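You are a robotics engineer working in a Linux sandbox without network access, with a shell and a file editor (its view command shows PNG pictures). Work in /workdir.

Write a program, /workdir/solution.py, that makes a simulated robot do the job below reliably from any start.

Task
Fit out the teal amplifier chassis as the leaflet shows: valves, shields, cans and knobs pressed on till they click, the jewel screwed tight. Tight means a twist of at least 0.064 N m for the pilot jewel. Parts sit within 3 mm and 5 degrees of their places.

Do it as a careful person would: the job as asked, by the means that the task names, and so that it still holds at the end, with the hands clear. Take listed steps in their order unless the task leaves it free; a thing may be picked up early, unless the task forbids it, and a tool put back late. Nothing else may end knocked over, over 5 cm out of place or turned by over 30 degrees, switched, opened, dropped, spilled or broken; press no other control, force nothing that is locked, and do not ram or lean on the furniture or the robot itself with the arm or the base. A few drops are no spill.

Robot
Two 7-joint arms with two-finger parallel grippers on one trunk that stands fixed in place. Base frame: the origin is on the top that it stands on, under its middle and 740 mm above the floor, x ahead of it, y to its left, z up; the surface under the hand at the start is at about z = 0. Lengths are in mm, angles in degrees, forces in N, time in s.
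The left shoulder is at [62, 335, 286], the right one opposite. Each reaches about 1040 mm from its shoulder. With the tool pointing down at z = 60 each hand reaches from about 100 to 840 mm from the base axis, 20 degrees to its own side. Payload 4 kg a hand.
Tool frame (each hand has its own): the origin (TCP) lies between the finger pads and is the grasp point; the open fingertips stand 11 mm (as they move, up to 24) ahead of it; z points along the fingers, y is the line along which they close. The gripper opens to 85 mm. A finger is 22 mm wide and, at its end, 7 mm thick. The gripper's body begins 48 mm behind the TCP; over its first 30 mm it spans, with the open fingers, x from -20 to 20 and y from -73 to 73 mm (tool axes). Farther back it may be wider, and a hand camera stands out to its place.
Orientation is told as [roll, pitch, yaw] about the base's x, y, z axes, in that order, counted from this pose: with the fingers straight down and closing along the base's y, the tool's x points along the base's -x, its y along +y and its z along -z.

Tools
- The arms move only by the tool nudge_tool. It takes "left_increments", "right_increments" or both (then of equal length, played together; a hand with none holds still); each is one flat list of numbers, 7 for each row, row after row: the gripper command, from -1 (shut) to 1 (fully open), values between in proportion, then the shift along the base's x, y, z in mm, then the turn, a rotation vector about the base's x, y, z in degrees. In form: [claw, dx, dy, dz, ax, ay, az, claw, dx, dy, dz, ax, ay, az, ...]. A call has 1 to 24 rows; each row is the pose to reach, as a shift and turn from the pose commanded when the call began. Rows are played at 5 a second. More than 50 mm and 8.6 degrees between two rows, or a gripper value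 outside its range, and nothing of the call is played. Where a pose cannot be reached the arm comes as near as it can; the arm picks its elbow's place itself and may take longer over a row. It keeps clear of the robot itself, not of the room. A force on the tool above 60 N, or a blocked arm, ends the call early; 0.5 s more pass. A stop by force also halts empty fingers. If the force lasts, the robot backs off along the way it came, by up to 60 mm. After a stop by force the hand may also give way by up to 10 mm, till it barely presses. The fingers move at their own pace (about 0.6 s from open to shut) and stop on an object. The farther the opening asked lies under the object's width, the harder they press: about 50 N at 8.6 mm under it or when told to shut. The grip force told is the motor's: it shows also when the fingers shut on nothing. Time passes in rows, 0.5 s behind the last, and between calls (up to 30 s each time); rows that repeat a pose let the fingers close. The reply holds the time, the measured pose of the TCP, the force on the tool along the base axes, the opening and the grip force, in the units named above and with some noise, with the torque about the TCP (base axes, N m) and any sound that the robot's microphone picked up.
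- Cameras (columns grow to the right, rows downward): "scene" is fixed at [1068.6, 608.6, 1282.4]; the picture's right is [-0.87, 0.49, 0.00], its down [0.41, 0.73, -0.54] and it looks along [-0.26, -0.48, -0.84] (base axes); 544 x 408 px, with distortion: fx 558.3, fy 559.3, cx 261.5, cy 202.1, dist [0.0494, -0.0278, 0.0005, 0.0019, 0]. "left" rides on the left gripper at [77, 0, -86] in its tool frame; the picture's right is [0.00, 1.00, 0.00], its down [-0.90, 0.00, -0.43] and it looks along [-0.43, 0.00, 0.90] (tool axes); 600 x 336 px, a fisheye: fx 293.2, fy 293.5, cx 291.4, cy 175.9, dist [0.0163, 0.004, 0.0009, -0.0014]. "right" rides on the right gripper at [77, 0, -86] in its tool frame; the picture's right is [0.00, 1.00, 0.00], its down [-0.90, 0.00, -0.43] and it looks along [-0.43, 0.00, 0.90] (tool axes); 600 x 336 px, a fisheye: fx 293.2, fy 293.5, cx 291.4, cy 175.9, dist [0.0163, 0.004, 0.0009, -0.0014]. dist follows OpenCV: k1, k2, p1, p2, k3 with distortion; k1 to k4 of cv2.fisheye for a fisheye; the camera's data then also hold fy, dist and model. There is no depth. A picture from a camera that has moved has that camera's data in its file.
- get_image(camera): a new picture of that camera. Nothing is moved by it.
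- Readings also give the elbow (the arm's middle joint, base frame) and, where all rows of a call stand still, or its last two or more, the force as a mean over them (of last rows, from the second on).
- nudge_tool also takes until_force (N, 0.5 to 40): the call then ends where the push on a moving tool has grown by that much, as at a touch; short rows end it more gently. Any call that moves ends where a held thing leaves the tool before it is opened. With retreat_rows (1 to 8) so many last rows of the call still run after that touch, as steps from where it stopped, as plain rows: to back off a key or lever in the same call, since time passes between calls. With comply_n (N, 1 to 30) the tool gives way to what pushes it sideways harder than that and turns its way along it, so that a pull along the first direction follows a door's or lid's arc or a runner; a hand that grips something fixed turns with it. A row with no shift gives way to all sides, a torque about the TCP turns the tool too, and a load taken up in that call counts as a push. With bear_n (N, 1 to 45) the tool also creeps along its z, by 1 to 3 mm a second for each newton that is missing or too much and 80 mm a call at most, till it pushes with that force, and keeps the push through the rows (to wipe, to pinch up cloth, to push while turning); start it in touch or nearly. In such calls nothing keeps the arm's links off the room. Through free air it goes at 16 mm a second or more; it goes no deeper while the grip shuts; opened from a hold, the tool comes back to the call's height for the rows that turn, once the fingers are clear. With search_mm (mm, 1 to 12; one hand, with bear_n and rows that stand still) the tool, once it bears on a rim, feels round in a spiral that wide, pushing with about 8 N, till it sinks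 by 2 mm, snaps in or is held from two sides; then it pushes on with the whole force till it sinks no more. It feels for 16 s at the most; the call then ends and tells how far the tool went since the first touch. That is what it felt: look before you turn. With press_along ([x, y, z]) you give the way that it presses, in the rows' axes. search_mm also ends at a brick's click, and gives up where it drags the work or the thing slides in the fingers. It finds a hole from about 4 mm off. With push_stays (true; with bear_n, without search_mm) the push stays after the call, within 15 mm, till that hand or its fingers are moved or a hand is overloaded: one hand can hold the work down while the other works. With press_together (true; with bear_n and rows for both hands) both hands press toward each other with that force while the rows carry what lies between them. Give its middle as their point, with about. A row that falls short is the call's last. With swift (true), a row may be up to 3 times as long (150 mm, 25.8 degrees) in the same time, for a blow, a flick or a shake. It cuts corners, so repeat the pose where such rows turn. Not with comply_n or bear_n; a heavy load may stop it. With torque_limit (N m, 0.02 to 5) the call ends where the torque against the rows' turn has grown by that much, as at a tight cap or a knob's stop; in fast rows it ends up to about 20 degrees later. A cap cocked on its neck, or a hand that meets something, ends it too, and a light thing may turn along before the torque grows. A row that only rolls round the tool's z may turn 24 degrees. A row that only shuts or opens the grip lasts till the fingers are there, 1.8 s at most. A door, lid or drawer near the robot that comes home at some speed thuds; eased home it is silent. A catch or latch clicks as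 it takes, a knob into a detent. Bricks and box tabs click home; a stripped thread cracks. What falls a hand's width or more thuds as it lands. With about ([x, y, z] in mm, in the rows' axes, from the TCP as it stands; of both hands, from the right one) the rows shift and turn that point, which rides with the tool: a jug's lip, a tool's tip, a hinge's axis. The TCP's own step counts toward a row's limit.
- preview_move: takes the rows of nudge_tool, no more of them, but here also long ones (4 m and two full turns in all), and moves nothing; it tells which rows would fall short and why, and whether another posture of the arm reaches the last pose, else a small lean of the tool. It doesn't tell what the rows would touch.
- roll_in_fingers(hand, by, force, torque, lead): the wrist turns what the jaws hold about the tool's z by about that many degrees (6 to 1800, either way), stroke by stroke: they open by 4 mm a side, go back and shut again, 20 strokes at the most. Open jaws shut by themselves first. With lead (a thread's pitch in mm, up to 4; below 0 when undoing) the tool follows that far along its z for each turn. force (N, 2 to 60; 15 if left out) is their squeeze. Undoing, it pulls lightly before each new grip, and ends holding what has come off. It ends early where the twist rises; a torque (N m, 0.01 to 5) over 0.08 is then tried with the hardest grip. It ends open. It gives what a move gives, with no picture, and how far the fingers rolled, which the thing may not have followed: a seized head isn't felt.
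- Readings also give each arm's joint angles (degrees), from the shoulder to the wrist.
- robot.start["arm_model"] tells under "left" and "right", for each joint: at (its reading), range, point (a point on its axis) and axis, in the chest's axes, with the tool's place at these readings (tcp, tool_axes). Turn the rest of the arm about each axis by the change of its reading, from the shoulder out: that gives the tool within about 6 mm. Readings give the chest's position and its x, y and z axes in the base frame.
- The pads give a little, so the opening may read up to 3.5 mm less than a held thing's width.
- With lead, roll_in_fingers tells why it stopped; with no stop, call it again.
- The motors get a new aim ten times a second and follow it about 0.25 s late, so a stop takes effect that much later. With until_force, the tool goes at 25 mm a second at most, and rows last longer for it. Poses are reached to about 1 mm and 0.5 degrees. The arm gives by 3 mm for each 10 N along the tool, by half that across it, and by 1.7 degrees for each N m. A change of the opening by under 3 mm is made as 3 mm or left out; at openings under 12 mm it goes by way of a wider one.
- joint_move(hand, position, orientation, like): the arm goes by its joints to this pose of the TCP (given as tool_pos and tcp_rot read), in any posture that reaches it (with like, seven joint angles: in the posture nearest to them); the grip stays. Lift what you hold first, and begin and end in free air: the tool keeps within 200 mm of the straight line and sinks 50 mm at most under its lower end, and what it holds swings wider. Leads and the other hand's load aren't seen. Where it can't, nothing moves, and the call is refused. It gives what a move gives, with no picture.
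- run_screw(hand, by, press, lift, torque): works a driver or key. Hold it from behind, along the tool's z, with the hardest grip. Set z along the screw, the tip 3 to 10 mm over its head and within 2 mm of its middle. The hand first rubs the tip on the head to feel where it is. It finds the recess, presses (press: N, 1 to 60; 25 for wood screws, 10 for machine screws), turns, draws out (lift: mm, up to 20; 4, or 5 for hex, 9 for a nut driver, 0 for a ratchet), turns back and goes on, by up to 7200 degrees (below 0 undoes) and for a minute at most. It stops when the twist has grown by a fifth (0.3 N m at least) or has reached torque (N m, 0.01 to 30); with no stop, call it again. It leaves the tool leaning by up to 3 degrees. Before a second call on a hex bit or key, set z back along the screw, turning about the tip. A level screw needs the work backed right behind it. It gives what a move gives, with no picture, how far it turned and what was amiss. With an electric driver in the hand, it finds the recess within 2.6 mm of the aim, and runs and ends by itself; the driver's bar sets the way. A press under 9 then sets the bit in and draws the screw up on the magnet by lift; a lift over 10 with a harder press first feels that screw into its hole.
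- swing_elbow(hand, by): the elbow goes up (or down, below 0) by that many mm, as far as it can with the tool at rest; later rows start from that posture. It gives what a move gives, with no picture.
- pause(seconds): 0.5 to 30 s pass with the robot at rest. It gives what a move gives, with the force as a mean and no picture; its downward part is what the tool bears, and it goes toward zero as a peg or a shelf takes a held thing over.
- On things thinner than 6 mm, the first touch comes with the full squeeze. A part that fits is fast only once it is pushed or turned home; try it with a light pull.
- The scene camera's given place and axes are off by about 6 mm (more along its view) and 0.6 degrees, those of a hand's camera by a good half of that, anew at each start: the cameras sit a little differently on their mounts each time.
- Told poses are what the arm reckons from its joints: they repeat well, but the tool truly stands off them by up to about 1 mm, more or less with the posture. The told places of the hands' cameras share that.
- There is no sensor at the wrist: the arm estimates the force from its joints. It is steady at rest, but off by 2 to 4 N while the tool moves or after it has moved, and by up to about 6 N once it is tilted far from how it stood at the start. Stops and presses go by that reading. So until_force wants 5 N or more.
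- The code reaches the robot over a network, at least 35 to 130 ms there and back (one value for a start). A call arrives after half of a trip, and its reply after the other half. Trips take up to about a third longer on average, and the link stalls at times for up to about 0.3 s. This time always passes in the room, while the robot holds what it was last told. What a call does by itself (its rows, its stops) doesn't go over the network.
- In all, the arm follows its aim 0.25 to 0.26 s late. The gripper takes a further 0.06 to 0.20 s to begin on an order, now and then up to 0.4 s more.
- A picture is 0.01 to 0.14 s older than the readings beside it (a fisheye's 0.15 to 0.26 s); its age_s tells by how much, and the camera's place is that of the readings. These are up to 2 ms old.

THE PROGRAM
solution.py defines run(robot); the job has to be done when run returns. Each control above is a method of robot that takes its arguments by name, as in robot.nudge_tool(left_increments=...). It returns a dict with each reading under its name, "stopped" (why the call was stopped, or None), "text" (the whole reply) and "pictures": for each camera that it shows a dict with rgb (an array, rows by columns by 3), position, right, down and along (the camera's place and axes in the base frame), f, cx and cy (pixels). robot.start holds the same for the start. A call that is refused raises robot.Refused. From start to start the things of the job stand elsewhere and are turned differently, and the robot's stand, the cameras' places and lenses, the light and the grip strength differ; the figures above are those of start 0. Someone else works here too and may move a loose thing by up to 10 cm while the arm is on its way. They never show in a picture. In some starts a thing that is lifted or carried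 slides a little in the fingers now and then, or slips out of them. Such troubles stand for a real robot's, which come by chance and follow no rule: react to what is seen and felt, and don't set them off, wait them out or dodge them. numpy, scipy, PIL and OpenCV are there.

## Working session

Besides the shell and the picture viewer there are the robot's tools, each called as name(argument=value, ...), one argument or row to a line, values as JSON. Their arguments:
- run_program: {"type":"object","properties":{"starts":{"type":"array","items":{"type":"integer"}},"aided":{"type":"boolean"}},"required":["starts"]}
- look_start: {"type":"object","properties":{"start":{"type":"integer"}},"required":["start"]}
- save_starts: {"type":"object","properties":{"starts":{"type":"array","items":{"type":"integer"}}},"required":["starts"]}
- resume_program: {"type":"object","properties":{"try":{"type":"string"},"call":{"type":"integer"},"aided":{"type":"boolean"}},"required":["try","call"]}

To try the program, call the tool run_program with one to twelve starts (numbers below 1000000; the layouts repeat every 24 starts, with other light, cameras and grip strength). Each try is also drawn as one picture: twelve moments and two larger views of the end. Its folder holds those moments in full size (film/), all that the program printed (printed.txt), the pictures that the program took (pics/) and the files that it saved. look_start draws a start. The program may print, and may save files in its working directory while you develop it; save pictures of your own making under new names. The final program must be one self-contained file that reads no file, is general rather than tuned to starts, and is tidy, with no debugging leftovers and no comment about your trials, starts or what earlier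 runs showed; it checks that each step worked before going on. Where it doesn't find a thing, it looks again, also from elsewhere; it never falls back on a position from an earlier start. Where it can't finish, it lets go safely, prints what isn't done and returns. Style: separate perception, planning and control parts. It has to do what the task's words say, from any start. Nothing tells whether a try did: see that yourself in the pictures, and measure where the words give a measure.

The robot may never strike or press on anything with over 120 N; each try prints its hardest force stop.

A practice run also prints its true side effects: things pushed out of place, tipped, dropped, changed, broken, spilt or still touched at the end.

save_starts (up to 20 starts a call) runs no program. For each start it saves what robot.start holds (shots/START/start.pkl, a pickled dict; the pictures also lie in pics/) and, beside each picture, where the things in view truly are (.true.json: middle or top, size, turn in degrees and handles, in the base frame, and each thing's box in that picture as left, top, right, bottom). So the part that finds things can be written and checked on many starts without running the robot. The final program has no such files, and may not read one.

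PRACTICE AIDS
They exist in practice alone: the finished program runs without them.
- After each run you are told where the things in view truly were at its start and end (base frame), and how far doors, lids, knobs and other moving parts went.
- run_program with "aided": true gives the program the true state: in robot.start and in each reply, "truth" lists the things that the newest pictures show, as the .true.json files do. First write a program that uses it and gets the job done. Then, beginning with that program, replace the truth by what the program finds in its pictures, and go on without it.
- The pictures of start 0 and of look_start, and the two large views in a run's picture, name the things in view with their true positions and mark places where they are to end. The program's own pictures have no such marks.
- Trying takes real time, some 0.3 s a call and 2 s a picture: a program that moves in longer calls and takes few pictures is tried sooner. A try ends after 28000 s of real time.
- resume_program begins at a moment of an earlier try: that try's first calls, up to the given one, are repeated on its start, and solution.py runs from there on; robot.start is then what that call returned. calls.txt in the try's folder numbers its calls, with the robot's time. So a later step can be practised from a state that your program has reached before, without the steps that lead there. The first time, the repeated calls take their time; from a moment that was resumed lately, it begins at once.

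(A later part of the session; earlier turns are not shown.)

```bash
cd /workdir && cat src/e_control.py src/d2_grasps.py
```

```text
# ======================================================================================
# Control
# ======================================================================================

class Setback(Exception):
    """A step that did not go as planned."""


class Arm:
    """One arm with its gripper and its camera.

    `held` is the part in its fingers, in the tool's frame. `aim` is the commanded pose while the tool
    presses on something; otherwise moves are reckoned from the measured pose. `pops` tells where
    the hand was when a part was heard to come off its mount.
    """

    TOUCH = 8.0
    GIVE = 0.3
    SAFE_HEIGHT = 380.0

    def __init__(self, robot, side):
        self.robot, self.side, self.reply = robot, side, robot.start
        self.model, self.camera = robot.start["arm_model"][side], Camera()
        self.opening, self.held, self.aim = FULL_OPENING, None, None
        self.unloaded, self.sounds, self.pops = np.zeros(3), "", []

    def reading(self, name):
        return self.reply[f"{self.side}_{name}"]

    @property
    def pose(self):
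        rotation = Rotation.from_euler("xyz", self.reading("tcp_rot"), degrees=True).as_matrix() @ TOOL_DOWN
        return pose_of(self.reading("tool_pos"), rotation)

    @property
    def commanded(self):
        return self.pose if self.aim is None else self.aim

    @property
    def load(self):
        return self.reading("force") - self.unloaded

    @property
    def twist(self):
        """The last joint's angle, counted about the tool's z."""
        return np.sign(np.dot(self.model["axis"][6], self.model["tool_axes"][2])) * self.reading("joint angles")[6]

    @property
    def sag(self):
        """How far the elbow is below its top, where routes are planned to have it."""
        return Posture(self.side, self.pose).elbow[2] - self.reading("elbow")[2]

    @property
    def is_tangled(self):
        """Whether the shoulder or the wrist is turned inside out."""
        joints = self.reading("joint angles")
        return joints[1] < 0 or joints[5] < 0

    @property
    def spheres(self):
        return hand_spheres(max(self.reading("width"), self.opening), self.held)

    @property
    def foot(self):
        return self.held.moved(self.pose).at(0)

    @property
    def is_holding(self):
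        """Whether the fingers are as far apart as the held part needs."""
        if self.held is None:
            return False
        slack = self.reading("width") - self.held.span([0, 1, 0])
        return self.held.kind.width - 2 * self.held.kind.radius - 6 < slack < 3

    def is_at(self, goal, distance=2.0, angle=1.5):
        offset = np.linalg.inv(goal) @ self.pose
        return np.linalg.norm(offset[:3, 3]) < distance and np.linalg.norm(turn_vector(offset[:3, :3])) < angle

    def order(self, control, **arguments):
        before = self.pose
        try:
            self.reply = getattr(self.robot, control)(**arguments)
        except self.robot.Refused as refusal:
            raise Setback(f"the robot refused: {refusal}") from None
        heard = "".join(line for line in self.reply["text"].splitlines() if line.startswith("heard"))
        self.sounds, self.aim = self.sounds + heard, None
        if "pop" in heard:
            self.pops.append((np.array([before, self.pose]), self.spheres))

    def view(self, distance, with_held=False):
        picture = self.robot.get_image(camera=self.side)["pictures"][self.side]
        return View(picture, self.camera, self.reading("width"), distance, None if with_held else self.held)

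    def play(self, poses, keep_aim=False, **options):
        """Play poses as rows. False if the robot stopped before their end."""
        for first in range(0, len(poses), 24):
            chunk, here = np.asarray(poses[first:first + 24]), self.commanded
            rows = np.column_stack([np.full(len(chunk), 2 * self.opening / FULL_OPENING - 1), chunk[:, :3, 3] - here[:3, 3],
                                    turn_vector(chunk[:, :3, :3] @ here[:3, :3].T)])
            self.order("nudge_tool", **{f"{self.side}_increments": rows.ravel().tolist()}, **options)
            if self.reply["stopped"]:
                return False
            self.aim = chunk[-1] if keep_aim else None
        return True

    def follow(self, legs):
        """Go along the legs of a route, with a short rest at each corner: briskly, but slower when coming down low."""
        poses, was_tangled = [self.pose], self.is_tangled
        for leg in legs:
            sinking = (np.diff(leg[:, 2, 3], prepend=leg[0, 2, 3]) < -5) & (leg[:, 2, 3] < 210)
            for pose in (*leg[sinking | (np.arange(len(leg))[::-1] % 3 == 0)], leg[-1]):
                poses += list(glide(poses[-1], pose, 42, 8))
        done = 1
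        while done < len(poses):
            stage = self.before_elbow_sinks(poses[done:done + 24])
            if not self.play(stage) or not self.is_at(stage[-1], 4, 1.3) or self.is_tangled and not was_tangled:
                return
            self.raise_elbow()
            done += len(stage)

    def before_elbow_sinks(self, poses):
        """The poses up to where the elbow would have drifted too low, as the joints take the shortest way."""
        joints, limit = np.array(self.reading("joint angles")), max(self.sag, 0) + 40
        for count, goal in enumerate(poses):
            for _ in range(2):
                pose, axes, points = self.links_at(joints)
                jacobian = np.vstack([np.radians(np.cross(axes, pose[:3, 3] - points).T), axes.T])
                error = np.append(goal[:3, 3] - pose[:3, 3], turn_vector(goal[:3, :3] @ pose[:3, :3].T))
                joints = joints + np.linalg.pinv(jacobian) @ error
            if count > 2 and Posture(self.side, goal).elbow[2] - points[3, 2] > limit:
                return poses[:count]
        return poses

    def raise_elbow(self):
        if self.sag > 15 and not self.is_tangled:
            with contextlib.suppress(Setback):
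                self.order("swing_elbow", hand=self.side, by=float(self.sag))

    def links_at(self, joints):
        """For some joint angles: the tool's pose, the joints' axes and a point on each."""
        points, axes = np.array(self.model["point"]), np.array(self.model["axis"])
        rotations = turn(axes, joints - self.model["at"])
        chest = pose_of(self.reply["chest position"], np.transpose(self.reply["chest axes"]))
        steps = pose_of(points - dot(rotations, points[:, None]), rotations)
        links = np.array(list(itertools.accumulate(steps, np.matmul, initial=chest))[1:])
        return (links[-1] @ pose_of(self.model["tcp"], np.transpose(self.model["tool_axes"])),
                dot(links[:, :3, :3], axes[:, None]), apply(links, points[:, None])[:, 0])

    def untangle(self):
        """Raise the arm, and there turn it, by short moves of its joints, into the posture that routes are planned for."""
        self.rise(max(self.SAFE_HEIGHT - self.pose[2, 3], 0))
        present = np.array(self.reading("joint angles"))
        raised = np.array([0, 18, 0, 80, 0, 35, 0])
        for start, goal in itertools.pairwise((present, raised + present * (raised == 0), raised)):
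            for joints in np.linspace(start, goal, int(abs(goal - start).max() / 30) + 2)[1:]:
                pose = self.links_at(joints)[0]
                orientation = Rotation.from_matrix(pose[:3, :3] @ TOOL_DOWN).as_euler("xyz", degrees=True)
                with contextlib.suppress(Setback):
                    self.order("joint_move", hand=self.side, position=pose[:3, 3].tolist(), orientation=orientation.tolist(),
                               like=joints.tolist())

    def rise(self, height):
        self.follow([within_reach(self.side, glide(self.pose, shifted(self.pose, UP * height), 6))])

    def lift_off(self, height):
        """Take the push off and lift the tool straight up by a small height."""
        self.play([shifted(self.commanded, UP * (self.pose[2, 3] - self.commanded[2, 3] + height))] * 2, keep_aim=True)

    def feel_to(self, goal, step=4.0, **options):
        """Go straight to a pose but stop at a touch. Returns how far short of it the tool is."""
        self.play(glide(self.commanded, goal, step), until_force=self.TOUCH, **options)
        return np.linalg.norm(self.pose[:3, 3] - goal[:3, 3])

    def set_opening(self, opening):
        """Move the fingers, once any push is taken off the tool."""
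        if self.aim is not None:
            self.play([self.pose] * 2)
        self.opening = float(min(opening, FULL_OPENING))
        self.play([self.pose] * 2)

    def tare(self):
        """Take the present force as that of the free tool, and forget what was heard."""
        self.unloaded, self.sounds = np.array(self.reading("force")), ""

    def push(self, force, floor):
        """Push down, giving way to the sides, till something snaps in, the force is reached or the TCP is down at a height."""
        for _ in range(25):
            load = self.load
            if "snap" in self.sounds or load[2] > force - 2 or self.pose[2, 3] < floor:
                break
            sideways = unit(load * (1 - UP)) * max(np.hypot(*load[:2]) - 2.5, 0)
            step = self.GIVE * (0.8 * sideways - np.clip(force - load[2] + 2, 7, 14) * UP)
            if not self.play([shifted(self.commanded, step * share) for share in (0.5, 1, 1)], keep_aim=True):
                break

    def feel_round(self, radius, force):
        """Rub the held part on what it touches, in a spiral, till it sinks in."""
        self.play([self.commanded] * 5, bear_n=force, search_mm=radius, press_along=[0, 0, -1])

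    def roll(self, angle, torque):
        """Screw what stands between the fingers. Returns the angle turned and whether the twist has risen to the torque."""
        self.order("roll_in_fingers", hand=self.side, by=float(angle), force=15, torque=torque, lead=1)
        self.opening, why = self.reading("width"), self.reply["stopped"]
        if why and "torque asked" not in why:
            raise Setback(f"the screwing stopped: {why}")
        return self.reply["fingers rolled"], bool(why)


ROLLS = pose_of(np.zeros(3), turn(UP, np.arange(0, 360, 15)))
HOVER = 45.0
SLIM_MARGIN, WIDE_MARGIN = 6.0, 16.0


@functools.cache
def grips_of(kind):
    """Tool poses in a part's frame that hold it across its axis, and how firm and balanced each hold is."""
    lean, height, past = np.array(list(itertools.product(range(-165, 181, 15), np.linspace(*kind.hold, 7), (-1, 2, 5, 10)))).T
    rotations, tip = turn([0, 1, 0], lean) @ TOOL_DOWN, tip_ahead(kind.width)
    grips = pose_of(UP * (height - kind.length / 2)[:, None] - rotations[:, :, 2] * (tip - past)[:, None], rotations)
    heights = np.arange(*kind.hold) + 0.5 - kind.length / 2
    line = apply(np.linalg.inv(grips), heights[:, None] * UP)
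    touched = (abs(line[..., 0]) < PAD_HALF_WIDTH - 1) & (line[..., 2] < tip - 1) & (line[..., 2] > tip - PAD_LENGTH)
    length = touched.sum(axis=1)
    offset = abs(touched @ heights) / np.maximum(length, 1)
    room = Obstacles(bodies=[Body(kind, np.zeros(3))]).gap(grips, hand_spheres(2 * kind.radius + SLIM_MARGIN))
    usable = (length >= 7) & (room > 1.5)
    return grips[usable], (4 * np.minimum(length / min(20, len(heights) - 4), 1) - offset / 12)[usable]


def end_grips_of(kind):
    """Tool poses in a part's frame that hold it by its two ends, and how firm each hold is."""
    flip, past, beside = np.array(list(itertools.product((-90, 90), (3, 5, 8), (-7, -4, 0, 4, 7)))).T
    rotations = turn([1, 0, 0], flip)
    positions = rotations[:, :, 0] * beside[:, None] - rotations[:, :, 2] * (tip_ahead(kind.length) - past)[:, None]
    return pose_of(positions, rotations), past / 4 - abs(beside) / 5


def widest_opening(part, pose, obstacles, margin):
    """The widest opening, up to a margin round a part, for which the hand is about as clear as it can be."""
    openings = np.minimum(part.span(pose[:3, 1]) + np.linspace(margin, SLIM_MARGIN, 7), FULL_OPENING)
    gaps = np.array([obstacles.gap(pose, hand_spheres(opening), 4) for opening in openings])
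    return openings[np.argmax(gaps > gaps.max() - 0.8)]


class Holds:
    """How well each arm can hold a body in its place with each of some grips, and the tool poses for that."""

    def __init__(self, body, grips, obstacles, hover=HOVER, sides=tuple(SHOULDERS), least_gap=1.2):
        self.body, self.merit, self.poses = body, {}, {}
        poses = body.frame @ ROLLS[:, None] @ grips
        lean, slant = angle_between(poses[..., :3, 2], -UP), abs(poses[..., 2, 1])
        ease = {side: np.minimum(Posture(side, poses).ease, Posture(side, shifted(poses, UP * hover)).ease) for side in sides}
        left = (lean < 68) & (slant < 0.72) & (np.max(list(ease.values()), axis=0) > 0)
        span = body.span(poses[0, 0, :3, 1])
        slim, gaps = hand_spheres(span + SLIM_MARGIN), np.zeros((3,) + lean.shape)
        left[left] = obstacles.gap(poses[left], slim[slim[:, 3] < 1], 2) > least_gap
        gaps[0, left] = obstacles.gap(poses[left], slim, 4)
        left &= gaps[0] > least_gap
        left[left] = is_open_above(poses[left], slim[slim[:, 3] > 7], obstacles)
        wide = hand_spheres(span + WIDE_MARGIN)
        gaps[1, left] = obstacles.gap(poses[left], wide[wide[:, 3] < 4], 4)
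        gaps[2, left] = obstacles.gap(poses[left], slim[slim[:, 3] > 4], 10)
        room = gaps[0] / 2.5 + np.maximum(gaps[1], 0) / 4 + (gaps[2] - 10) / 6
        for side in sides:
            able = left & (ease[side] > 0)
            able[able] = arm_gap(side, poses[able], wide[-1:], obstacles, 2) > least_gap
            merit = room + np.minimum(ease[side], 15) / 8 - (lean / 45) ** 2 - 5 * slant
            merit[~able] = -np.inf
            self.merit[side], self.poses[side] = merit.max(axis=0), poses[merit.argmax(axis=0), np.arange(len(grips))]

    def link(self, other, bonus=0):
        """The best way to carry the body from this place to the other's: (merit, side, grip's number)."""
        totals = {side: merit + other.merit[side] + bonus for side, merit in self.merit.items()}
        return max((total.max(), side, int(total.argmax())) for side, total in totals.items())


def tool_for(held, goal, tool):
    """The tool pose, turned as little as may be from the present one, that brings a held body to a goal."""
    axis = tool[:3, :3] @ held.axis
    rotation = turn(np.cross(axis, goal.axis), angle_between(axis, goal.axis)) @ tool[:3, :3]
    return pose_of(goal.centre - rotation @ held.centre, rotation)


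def plan_press(part, obstacles):
    """The arm, the opening and the tool pose with which the fingertips rest on a standing part's top, or None."""
    opening, leans = 0.6 * part.kind.width, np.arange(-40, 41, 8)
    heights, radii = np.transpose(part.kind.pieces[-1])
    top = np.interp(-opening / 2, -radii, heights) if radii[-1] < opening / 2 else heights[-1]
    rotations = turn([0, 1, 0], leans) @ TOOL_DOWN
    edges = np.column_stack([-np.sign(leans) * PAD_HALF_WIDTH, 0 * leans, np.full(len(leans), tip_ahead(opening))])
    holds = Holds(part, pose_of(UP * (top - part.kind.length / 2) - dot(rotations, edges[:, None]), rotations), obstacles)
    merit, side, grip = holds.link(holds)
    return (side, opening, holds.poses[side][grip]) if merit > -np.inf else None


def plan_strokes(part, obstacles):
    """How to screw a standing part: the arm, the tool pose at the start of each stroke and the stroke's angle, or None.

    A leaning tool rolls about another axis than the part's, so its strokes are short.
    """
    spheres, options = hand_spheres(part.kind.width + 12), []
    for lean, stroke in itertools.product(range(-21, 22, 3), (90, 60, 40, 24, 12)):
        if stroke * lean ** 2 < 5500:
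            rotation = turn([0, 1, 0], lean) @ TOOL_DOWN
            grip = pose_of(part.at(2.5 + abs(lean) / 6) - part.centre - rotation[:, 2] * tip_ahead(part.kind.width), rotation)
            poses = part.frame @ ROLLS[:, None] @ grip @ pose_of(np.zeros(3), turn(UP, np.linspace(-stroke / 2, stroke / 2, 7)))
            gaps = obstacles.gap(poses, spheres[spheres[:, 3] > 4], 8).min(axis=1)
            for side in SHOULDERS:
                ease = np.minimum(Posture(side, poses).ease, Posture(side, shifted(poses, UP * 20)).ease).min(axis=1)
                merits = np.where((gaps > 2) & (ease > 0), gaps + np.minimum(ease, 10) / 3 + stroke / 15 - abs(lean), -np.inf)
                options.append((merits.max(), side, poses[merits.argmax(), 0], stroke))
    best = max(options, key=lambda option: option[0])
    return best[1:] if best[0] > -np.inf else None


class MouthSearch:
    """The dabs of a part's foot on its mount, and where to dab next. Heights are counted from the seat.

    A plug's socket draws it in from some way off, but lets it sink only a little before the catch. So a plug that
    lies low and does not click is dabbed aside once, to feel how high the rim is. A shield that is far off is nudged
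    toward the mouth by the valve inside it.
    """

    OFFSETS = np.array(list(itertools.product(np.arange(-6, 6.1, 0.25), repeat=2)))

    def __init__(self, place):
        self.place, self.dabs, self.nudges = place, [], []
        self.reach = 1.0 if place.kind is CAN else 1.6 if place.kind.plug else 0.8

    @property
    def rim(self):
        felt = max((height for _, _, height in self.dabs[-4:]), default=-np.inf)
        if self.place.kind.plug and len(self.dabs) > 1:
            return min(felt, self.place.rim + 4)
        return np.clip(felt, self.place.rim, self.place.rim + 4)

    def is_low(self, height):
        return height < self.rim - 1.8

    def is_in(self, height):
        if self.place.kind.plug:
            return len(self.dabs) > 1 and height < self.rim - 0.45 * (self.place.rim - 3)
        return height < self.rim - 0.45 * self.place.rim

    def next_spot(self, aim, sideways):
        if len(self.dabs) == 1 and self.is_low(self.dabs[0][2]):
            return aim + 4.5 * unit(sideways)
        spots, chance = aim + self.OFFSETS, (1 + np.sum(self.OFFSETS ** 2, axis=1) / 5) ** -3
        for tried, ended, height in self.dabs:
            away = np.linalg.norm(spots - np.array([tried, ended])[:, None], axis=-1) / self.reach
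            chance *= 1 + 1e4 * np.exp(-8 * away[1] ** 2) if self.is_in(height) else 1 - 0.95 * np.exp(-away.min(axis=0) ** 4)
        for tried, direction in self.nudges:
            chance *= np.where((spots - tried) @ direction > 1, 1, 0.05)
        return spots[np.argmax(chance)]
```

```bash
cd /workdir && cat src/a_models.py src/b1_camera.py src/b2_network.py
```

```text
"""Fit out the valve amplifier chassis as its leaflet shows.

The file has five parts: models of the things, perception, planning, control and the job itself.
The table of the segmentation network's weights closes it. Lengths are in mm, angles in degrees,
forces in N. Poses are 4 x 4 matrices in the base frame.
"""
import base64
import collections
import contextlib
import functools
import itertools
import lzma
from dataclasses import dataclass, field

import cv2
import numpy as np
from scipy.optimize import least_squares
from scipy.spatial.transform import Rotation

# ======================================================================================
# Models
# ======================================================================================

UP = np.array([0.0, 0.0, 1.0])
TOOL_DOWN = np.diag([-1.0, 1.0, -1.0])


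def unit(v):
    v = np.asarray(v, float)
    return v / np.maximum(np.linalg.norm(v, axis=-1, keepdims=True), 1e-9)


def dot(a, b):
    return np.sum(a * b, axis=-1)


def angle_between(a, b):
    return np.degrees(np.arccos(np.clip(dot(unit(a), unit(b)), -1, 1)))


def wrap(angle):
    return (angle + 180) % 360 - 180


def heading_of(vector):
    return np.degrees(np.arctan2(vector[..., 1], vector[..., 0]))


def turn(axis, angle):
    """Rotation matrices about an axis; the angle may be an array."""
    vectors = np.asarray(angle, float)[..., None] * unit(axis)
    return Rotation.from_rotvec(vectors.reshape(-1, 3), degrees=True).as_matrix().reshape(vectors.shape + (3,))


def turn_vector(rotation):
    return Rotation.from_matrix(rotation).as_rotvec(degrees=True)


def pose_of(position, rotation):
    position, rotation = np.asarray(position, float), np.asarray(rotation, float)
    pose = np.zeros(np.broadcast_shapes(position.shape[:-1], rotation.shape[:-2]) + (4, 4))
    pose[..., :3, :3], pose[..., :3, 3], pose[..., 3, 3] = rotation, position, 1
    return pose


def shifted(pose, offset):
    return pose_of(pose[..., :3, 3] + offset, pose[..., :3, :3])


def apply(pose, points):
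    return np.asarray(points, float) @ np.swapaxes(pose[..., :3, :3], -1, -2) + pose[..., None, :3, 3]


def frame_along(axis):
    """A rotation whose z is the axis and whose y is level."""
    level = np.cross(UP, axis)
    y = unit(level) if np.linalg.norm(level) > 1e-6 else np.array([0.0, 1.0, 0.0])
    return np.stack([np.cross(y, axis), y, axis], axis=-1)


@dataclass(frozen=True, eq=False)
class Kind:
    """A solid of revolution: convex pieces, each a list of (height over the foot, radius)."""
    name: str
    pieces: tuple
    plug: float = 0.0
    hold: tuple = (0.0, 0.0)
    width: float = 0.0

    @property
    def length(self):
        return self.pieces[-1][-1][0]

    @property
    def radius(self):
        return max(r for piece in self.pieces for _, r in piece)


RECTIFIER = Kind("rectifier valve", (((0, 9), (11, 9)), ((11, 16.3), (31, 16.3)),
                                     ((31, 15.6), (67, 15.6), (73, 12.5), (77.5, 7), (79, 2))), 11, (11, 68), 32)
POWER_VALVE = Kind("power valve", (((0, 9), (11, 9)), ((11, 18.5), (31, 18.5)),
                                   ((31, 18), (78, 18), (85, 14.5), (91, 8), (93, 2))), 11, (11, 80), 37)
SMALL_VALVE = Kind("small valve", (((0, 5.5), (7, 5.5)), ((7, 9.8), (45, 9.8), (50, 7.5), (53, 3), (55, 0.8))),
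                   7, (7, 46), 20)
SHIELD = Kind("valve shield", (((0, 13.4), (62, 13.4)),), 0, (0, 62), 27)
CAN = Kind("capacitor can", (((0, 9), (11, 9)), ((11, 15.7), (59, 15.7))), 11, (11, 59), 31.5)
KNOB = Kind("control knob", (((0, 13.3), (3, 13.3)), ((3, 11.6), (20, 10.8))), 0, (3, 20), 24)
JEWEL = Kind("pilot jewel", (((0, 11), (13, 11)), ((13, 9.6), (17, 9.2), (20.5, 5.5), (22, 1))), 0, (0, 15), 23)
BIG_SOCKET = Kind("big socket", (((0, 16.6),),))
SMALL_SOCKET = Kind("small socket", (((0, 11.3),),))
SHAFT = Kind("shaft", (((0, 6), (3, 6)), ((3, 3), (15, 3))))
STUD = Kind("stud", (((0, 10), (3, 10)), ((3, 4.5), (11, 4.5))))
BIG_RING = Kind("big holder ring", (((0, 19), (12, 19)),))
SMALL_RING = Kind("small holder ring", (((0, 15.5), (8, 15.5)),))
LEAD_PLUG = Kind("test lead's plug", (((0, 2.5), (15, 5.5)), ((15, 7.3), (49, 7.3)), ((49, 3.2), (79, 3.2))))
PART_KINDS = (RECTIFIER, POWER_VALVE, SMALL_VALVE, SHIELD, CAN, KNOB, JEWEL)
KINDS = PART_KINDS + (BIG_SOCKET, SMALL_SOCKET, SHAFT, STUD, BIG_RING, SMALL_RING, LEAD_PLUG)
MOUNT_FOOT = {BIG_SOCKET: 69.0, SMALL_SOCKET: 65.0, SHAFT: 57.0, STUD: 57.0}


@dataclass(eq=False)
class Body:
    """A thing of some kind in its place; the axis runs from its foot to its top."""
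    kind: Kind
    centre: np.ndarray
    axis: np.ndarray = field(default_factory=UP.copy)
    sureness: float = 0.0
    evidence: int = 0

    def at(self, height):
        return self.centre + (np.asarray(height, float)[..., None] - self.kind.length / 2) * self.axis

    @property
    def tilt(self):
        return float(angle_between(self.axis, UP))

    @property
    def rests_flat(self):
        return self.tilt < 1.5 or abs(self.tilt - 90) < 1.5 and self.kind.length > 2 * self.kind.radius

    @property
    def frame(self):
        return pose_of(self.centre, frame_along(self.axis))

    def span(self, direction):
        """The body's extent along its axis or across it, whichever is nearer to a direction."""
        return self.kind.length if abs(self.axis @ direction) > 0.7 else 2 * self.kind.radius

    def overlaps(self, other):
        """Whether two bodies lie so deep in each other that they cannot both be there."""
        own, others = (body.at(np.linspace(0.25, 0.75, 7) * body.kind.length) for body in (self, other))
        return np.linalg.norm(own[:, None] - others, axis=-1).min() < 0.6 * (self.kind.radius + other.kind.radius)

    def moved(self, pose):
        return Body(self.kind, apply(pose, [self.centre])[0], pose[:3, :3] @ self.axis)


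def level_pose(x, y, yaw):
    return pose_of(np.stack(np.broadcast_arrays(x, y, 0.0), axis=-1), turn(UP, yaw))


def standing(kind, foot):
    return Body(kind, np.asarray(foot, float) + UP * kind.length / 2)


def lying(kind, point, heading):
    return Body(kind, np.asarray(point, float) + UP * kind.width / 2, turn(UP, heading)[:, 0])


class Obstacles:
    """Boxes, given as (pose, half size), and bodies, with the distance of spheres from them."""

    def __init__(self, boxes=(), bodies=()):
        self.solids = [(pose, np.asarray(half, float)) for pose, half in boxes]
        for body in bodies:
            for piece in body.kind.pieces:
                low, high = piece[0][0], piece[-1][0]
                self.solids.append((pose_of(body.at((low + high) / 2), frame_along(body.axis)),
                                    np.array([max(r for _, r in piece), (high - low) / 2])))

    def distances(self, centres, radii, enough=15.0):
        """Each sphere's distance from the nearest solid, up to `enough`."""
        points = np.ascontiguousarray(centres.reshape(-1, 3).T, np.float32)
        radii = np.broadcast_to(radii, centres.shape[:-1]).astype(np.float32).ravel()
        result = np.full(len(radii), enough, np.float32)
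        low, high = (points - radii).min(axis=1, initial=np.inf), (points + radii).max(axis=1, initial=-np.inf)
        for pose, half in self.solids:
            middle, bound = pose[:3, 3], abs(pose[:3, :3]) @ (half if len(half) == 3 else half[[0, 0, 1]]) + enough
            if np.all(middle + bound > low) and np.all(middle - bound < high):
                near = np.flatnonzero(points[2] - radii < np.float32(middle[2] + bound[2]))
                for k in (0, 1):
                    near = near[abs(points[k, near] - middle[k]) - radii[near] < bound[k]]
                local = abs(pose[:3, :3].T @ (points[:, near] - middle[:, None]))
                out = (local if len(half) == 3 else np.array([np.hypot(*local[:2]), local[2]])) - half[:, None]
                distance = np.linalg.norm(np.maximum(out, 0), axis=0) + np.minimum(out.max(axis=0), 0)
                result[near] = np.minimum(result[near], distance - radii[near])
        return result.reshape(centres.shape[:-1])

    def gap(self, poses, spheres, enough=15.0):
        """For each pose, the least distance of the spheres (x, y, z, radius) that ride with it."""
        batches = np.array_split(poses.reshape(-1, 4, 4), poses.size // 20000 + 1)
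        gaps = [self.distances(apply(batch, spheres[:, :3]), spheres[:, 3], enough).min(axis=-1) for batch in batches]
        return np.concatenate(gaps).reshape(poses.shape[:-2])


BOARD_TOP = 12.0
DECK_TOP = 57.0
# Boxes of the chassis in its own frame, as (middle, half size): the deck and two transformers.
CHASSIS_BOXES = (((0, 0, 34.5), (185, 100, 22.5)), ((-139, 68, 84.5), (32, 23, 27.5)), ((148.5, 68, 84.5), (25, 23, 27.5)))


@dataclass(frozen=True)
class Place:
    """A place on the deck: the part that goes there, the mount that takes it, and the seated foot's height."""
    kind: Kind
    mount: Kind
    xy: tuple
    seat: float

    @property
    def rim(self):
        """How high over its seat the part stands when it misses the mount's mouth."""
        return MOUNT_FOOT[self.mount] + self.mount.length - self.seat

    @property
    def seated(self):
        return standing(self.kind, (*self.xy, self.seat))


SMALL_XY = ((0, 2), (62, 2), (124, 2))
LEAFLET_STEPS = (
    (Place(RECTIFIER, BIG_SOCKET, (-56, 66), 58),) + tuple(Place(POWER_VALVE, BIG_SOCKET, (x, 66), 58) for x in (12, 80)),
    tuple(Place(SMALL_VALVE, SMALL_SOCKET, xy, 58) for xy in SMALL_XY),
    tuple(Place(SHIELD, SMALL_SOCKET, xy, 57) for xy in SMALL_XY),
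    tuple(Place(CAN, BIG_SOCKET, (x, -4), 58) for x in (-140, -72)),
    (Place(JEWEL, STUD, (-140, -66), 59.5),) + tuple(Place(KNOB, SHAFT, (x, -62), 60) for x in (-50, 12, 74, 136)),
)
PART_COUNT = sum(map(len, LEAFLET_STEPS))
MOUNTS = {place.xy: standing(place.mount, (*place.xy, MOUNT_FOOT[place.mount])) for step in LEAFLET_STEPS for place in step}

# The board in its own frame: half its size and the rings that it carries.
BOARD_HALF = (158.0, 379.0, 6.0)
BOARD_RINGS = [standing(BIG_RING if y < 0 or (x, y) == (-115, 260) else SMALL_RING, (x, y, BOARD_TOP))
               for x in (-115, -40) for y in (-335, -260, 260, 335)]
LEAFLET_HALF, LEAFLET_LEAN = (6.0, 211.0, 148.5), 27.0
LEAD_THICKNESS = 4.0

FULL_OPENING = 85.0
PAD_LENGTH = 37.5
PAD_HALF_WIDTH = 11.0
CAMERA_IN_TOOL = pose_of([77, 0, -86], np.array([[0, 1, 0], [-0.9029, 0, -0.4298], [-0.4298, 0, 0.9029]]).T)


def tip_ahead(opening):
    """How far the fingertips stand ahead of the TCP; the fingers swing on 57 mm links."""
    return 24.3 - 57 + np.sqrt(57 ** 2 - (opening / 2 - 5.4) ** 2)


# ======================================================================================
# Perception
# ======================================================================================

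def small_pose(values):
    """A pose from a shift and a rotation vector."""
    return pose_of(values[:3], Rotation.from_rotvec(values[3:], degrees=True).as_matrix())


class Fisheye:
    """The lens of a hand camera; points and rays are in the camera's axes."""

    def __init__(self, picture):
        self.focal = np.array([picture["f"], picture["fy"]])
        self.middle = np.array([picture["cx"], picture["cy"]])
        self.terms = np.append(picture["dist"][::-1], 1)

    def project(self, points):
        off_axis = np.arctan2(np.linalg.norm(points[..., :2], axis=-1), points[..., 2])
        bent = off_axis * np.polyval(self.terms, off_axis ** 2)
        return unit(points[..., :2]) * bent[..., None] * self.focal + self.middle

    def rays(self, pixels):
        flat = (pixels - self.middle) / self.focal
        off_axis = bent = np.linalg.norm(flat, axis=-1, keepdims=True)
        for _ in range(5):
            off_axis = bent / np.polyval(self.terms, off_axis ** 2)
        return np.concatenate([unit(flat) * np.sin(off_axis), np.cos(off_axis)], axis=-1)


def finger_mask(lens, mount, opening, shape, load=None):
    """The pixels that the hand's own fingers may cover, and a load between them (in the tool's frame)."""
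    tip, half = tip_ahead(opening), opening / 2
    blocks = ([(x, half + y, tip - back) for x in (-12, 12) for y, back in ((-0.5, -1), (8, -1), (15, 7), (-0.5, 39), (15, 39))],
              [(x, half + y, tip - back) for x in (-15, 15) for y, back in ((-1, 36), (16, 32), (30, 42), (32, 56), (0, 56))],
              [(x, y, z) for x in (-20, 20) for y, z in ((half - 1, tip - 38), (half + 12, tip - 38), (4, -70), (30, -70))],
              [(x, y, z) for x in (-12, 12) for y, z in ((half + 28, tip - 42), (half, tip - 50), (30, -80),
                                                         (62 + opening / 7, -62 - opening / 5))])
    if load:
        corners = np.array(list(itertools.product((-1, 1), repeat=3)))
        blocks += (apply(load.frame, corners * np.add([load.kind.radius, load.kind.radius, load.kind.length / 2], 4)),)
    mask = np.zeros(shape, np.uint8)
    for block in blocks:
        for side in (1, -1):
            corners = apply(np.linalg.inv(CAMERA_IN_TOOL @ mount), np.array(block) * [1, side, 1])
            cv2.fillConvexPoly(mask, cv2.convexHull(np.round(lens.project(corners)).astype(np.int32)), 1)
    return cv2.dilate(mask, np.ones((5, 5))) > 0


# The network is a small U-net. A layer adds to its input ("same"), halves the picture ("down") or
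# doubles it ("up"), and has so many filters, each of which is used in four quarter turns.
LAYERS = (("same", 8), ("down", 12), ("same", 12), ("down", 16), ("same", 16), ("down", 20), ("same", 20), ("same", 20),
          ("up", 16), ("same", 16), ("up", 12), ("same", 12), ("up", 8), ("same", 8), ("same", 8))
CLASSES = ("background",) + KINDS + ("leaflet", "cloth")


@functools.cache
def network_filters():
    """The filters and biases: of the first layer, of LAYERS, and of the four outputs from coarse to fine."""
    widths = [8] + [width for _, width in LAYERS]
    shapes = [(4, 4, 3, 1, 8)] + [(3, 3, a, 4, b) for a, b in itertools.pairwise(widths)]
    shapes += [(1, 1, width, 4, len(CLASSES) + 3) for width in (20, 16, 12, 8)]
    data, offset, filters = lzma.decompress(base64.b85decode("".join(WEIGHTS.split()))), 0, []
    for shape in shapes:
        numbers = np.frombuffer(data, "<f4", 1 + shape[-1], offset)
        steps = np.frombuffer(data, np.int8, int(np.prod(shape)), offset + numbers.nbytes)
        offset += numbers.nbytes + steps.nbytes
        copies = [np.rot90(np.roll(steps.reshape(shape) * numbers[0], k, 3), k) for k in range(4)]
        filters.append((np.stack(copies, axis=-1).reshape(*shape[:2], -1, 4 * shape[-1]), np.repeat(numbers[1:], 4)))
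    return filters


def convolve(maps, weights, bias, stride=1):
    padded = np.pad(maps, ((1, 1), (1, 1), (0, 0)))
    rows, columns = maps.shape[:2]
    result = np.tile(bias, (rows // stride, columns // stride, 1))
    for i, j in np.ndindex(weights.shape[:2]):
        result += padded[i:i + rows:stride, j:j + columns:stride] @ weights[i, j]
    return result


def read_out(fields):
    """Output fields, each in four quarter turns, as plain levels and, from the last two, the two parts of two arrows."""
    fields = fields.reshape(*fields.shape[:-1], -1, 4)
    arrows = (fields[..., -2:, [0, 3]] - fields[..., -2:, [2, 1]]) / 2
    return np.concatenate([fields[..., :-2, :].mean(axis=-1), arrows[..., 0, :], arrows[..., 1, :]], axis=-1)


def segment(rgb):
    """For each cell of 2 x 2 pixels: the chance of each class, the way to its thing's middle and that thing's axis."""
    filters = network_filters()
    outputs = iter(filters[-4:])
    maps, skipped, total = convolve((np.sqrt(rgb / np.float32(255)) - 0.6) * 4, *filters[0], stride=2), [], 0
    for (step, _), layer in zip(LAYERS, filters[1:]):
        active = np.maximum(maps, 0)
        if step == "same":
            maps = maps + convolve(active, *layer)
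        elif step == "down":
            skipped.append(maps)
            maps = convolve(cv2.resize(active, None, fx=0.5, fy=0.5), *layer)
        else:
            total = cv2.resize(total + active @ read_out(next(outputs)[0][0, 0]), None, fx=2, fy=2)
            maps = skipped.pop() + convolve(active, *layer).repeat(2, axis=0).repeat(2, axis=1)
    weights, bias = next(outputs)
    total += np.maximum(maps, 0) @ read_out(weights[0, 0]) + read_out(bias)
    odds = np.exp(total[..., :-5] - total[..., :-5].max(axis=-1, keepdims=True))
    return odds / odds.sum(axis=-1, keepdims=True), total[..., -4:-2] * 8, total[..., [-2, -1, -5]]
```

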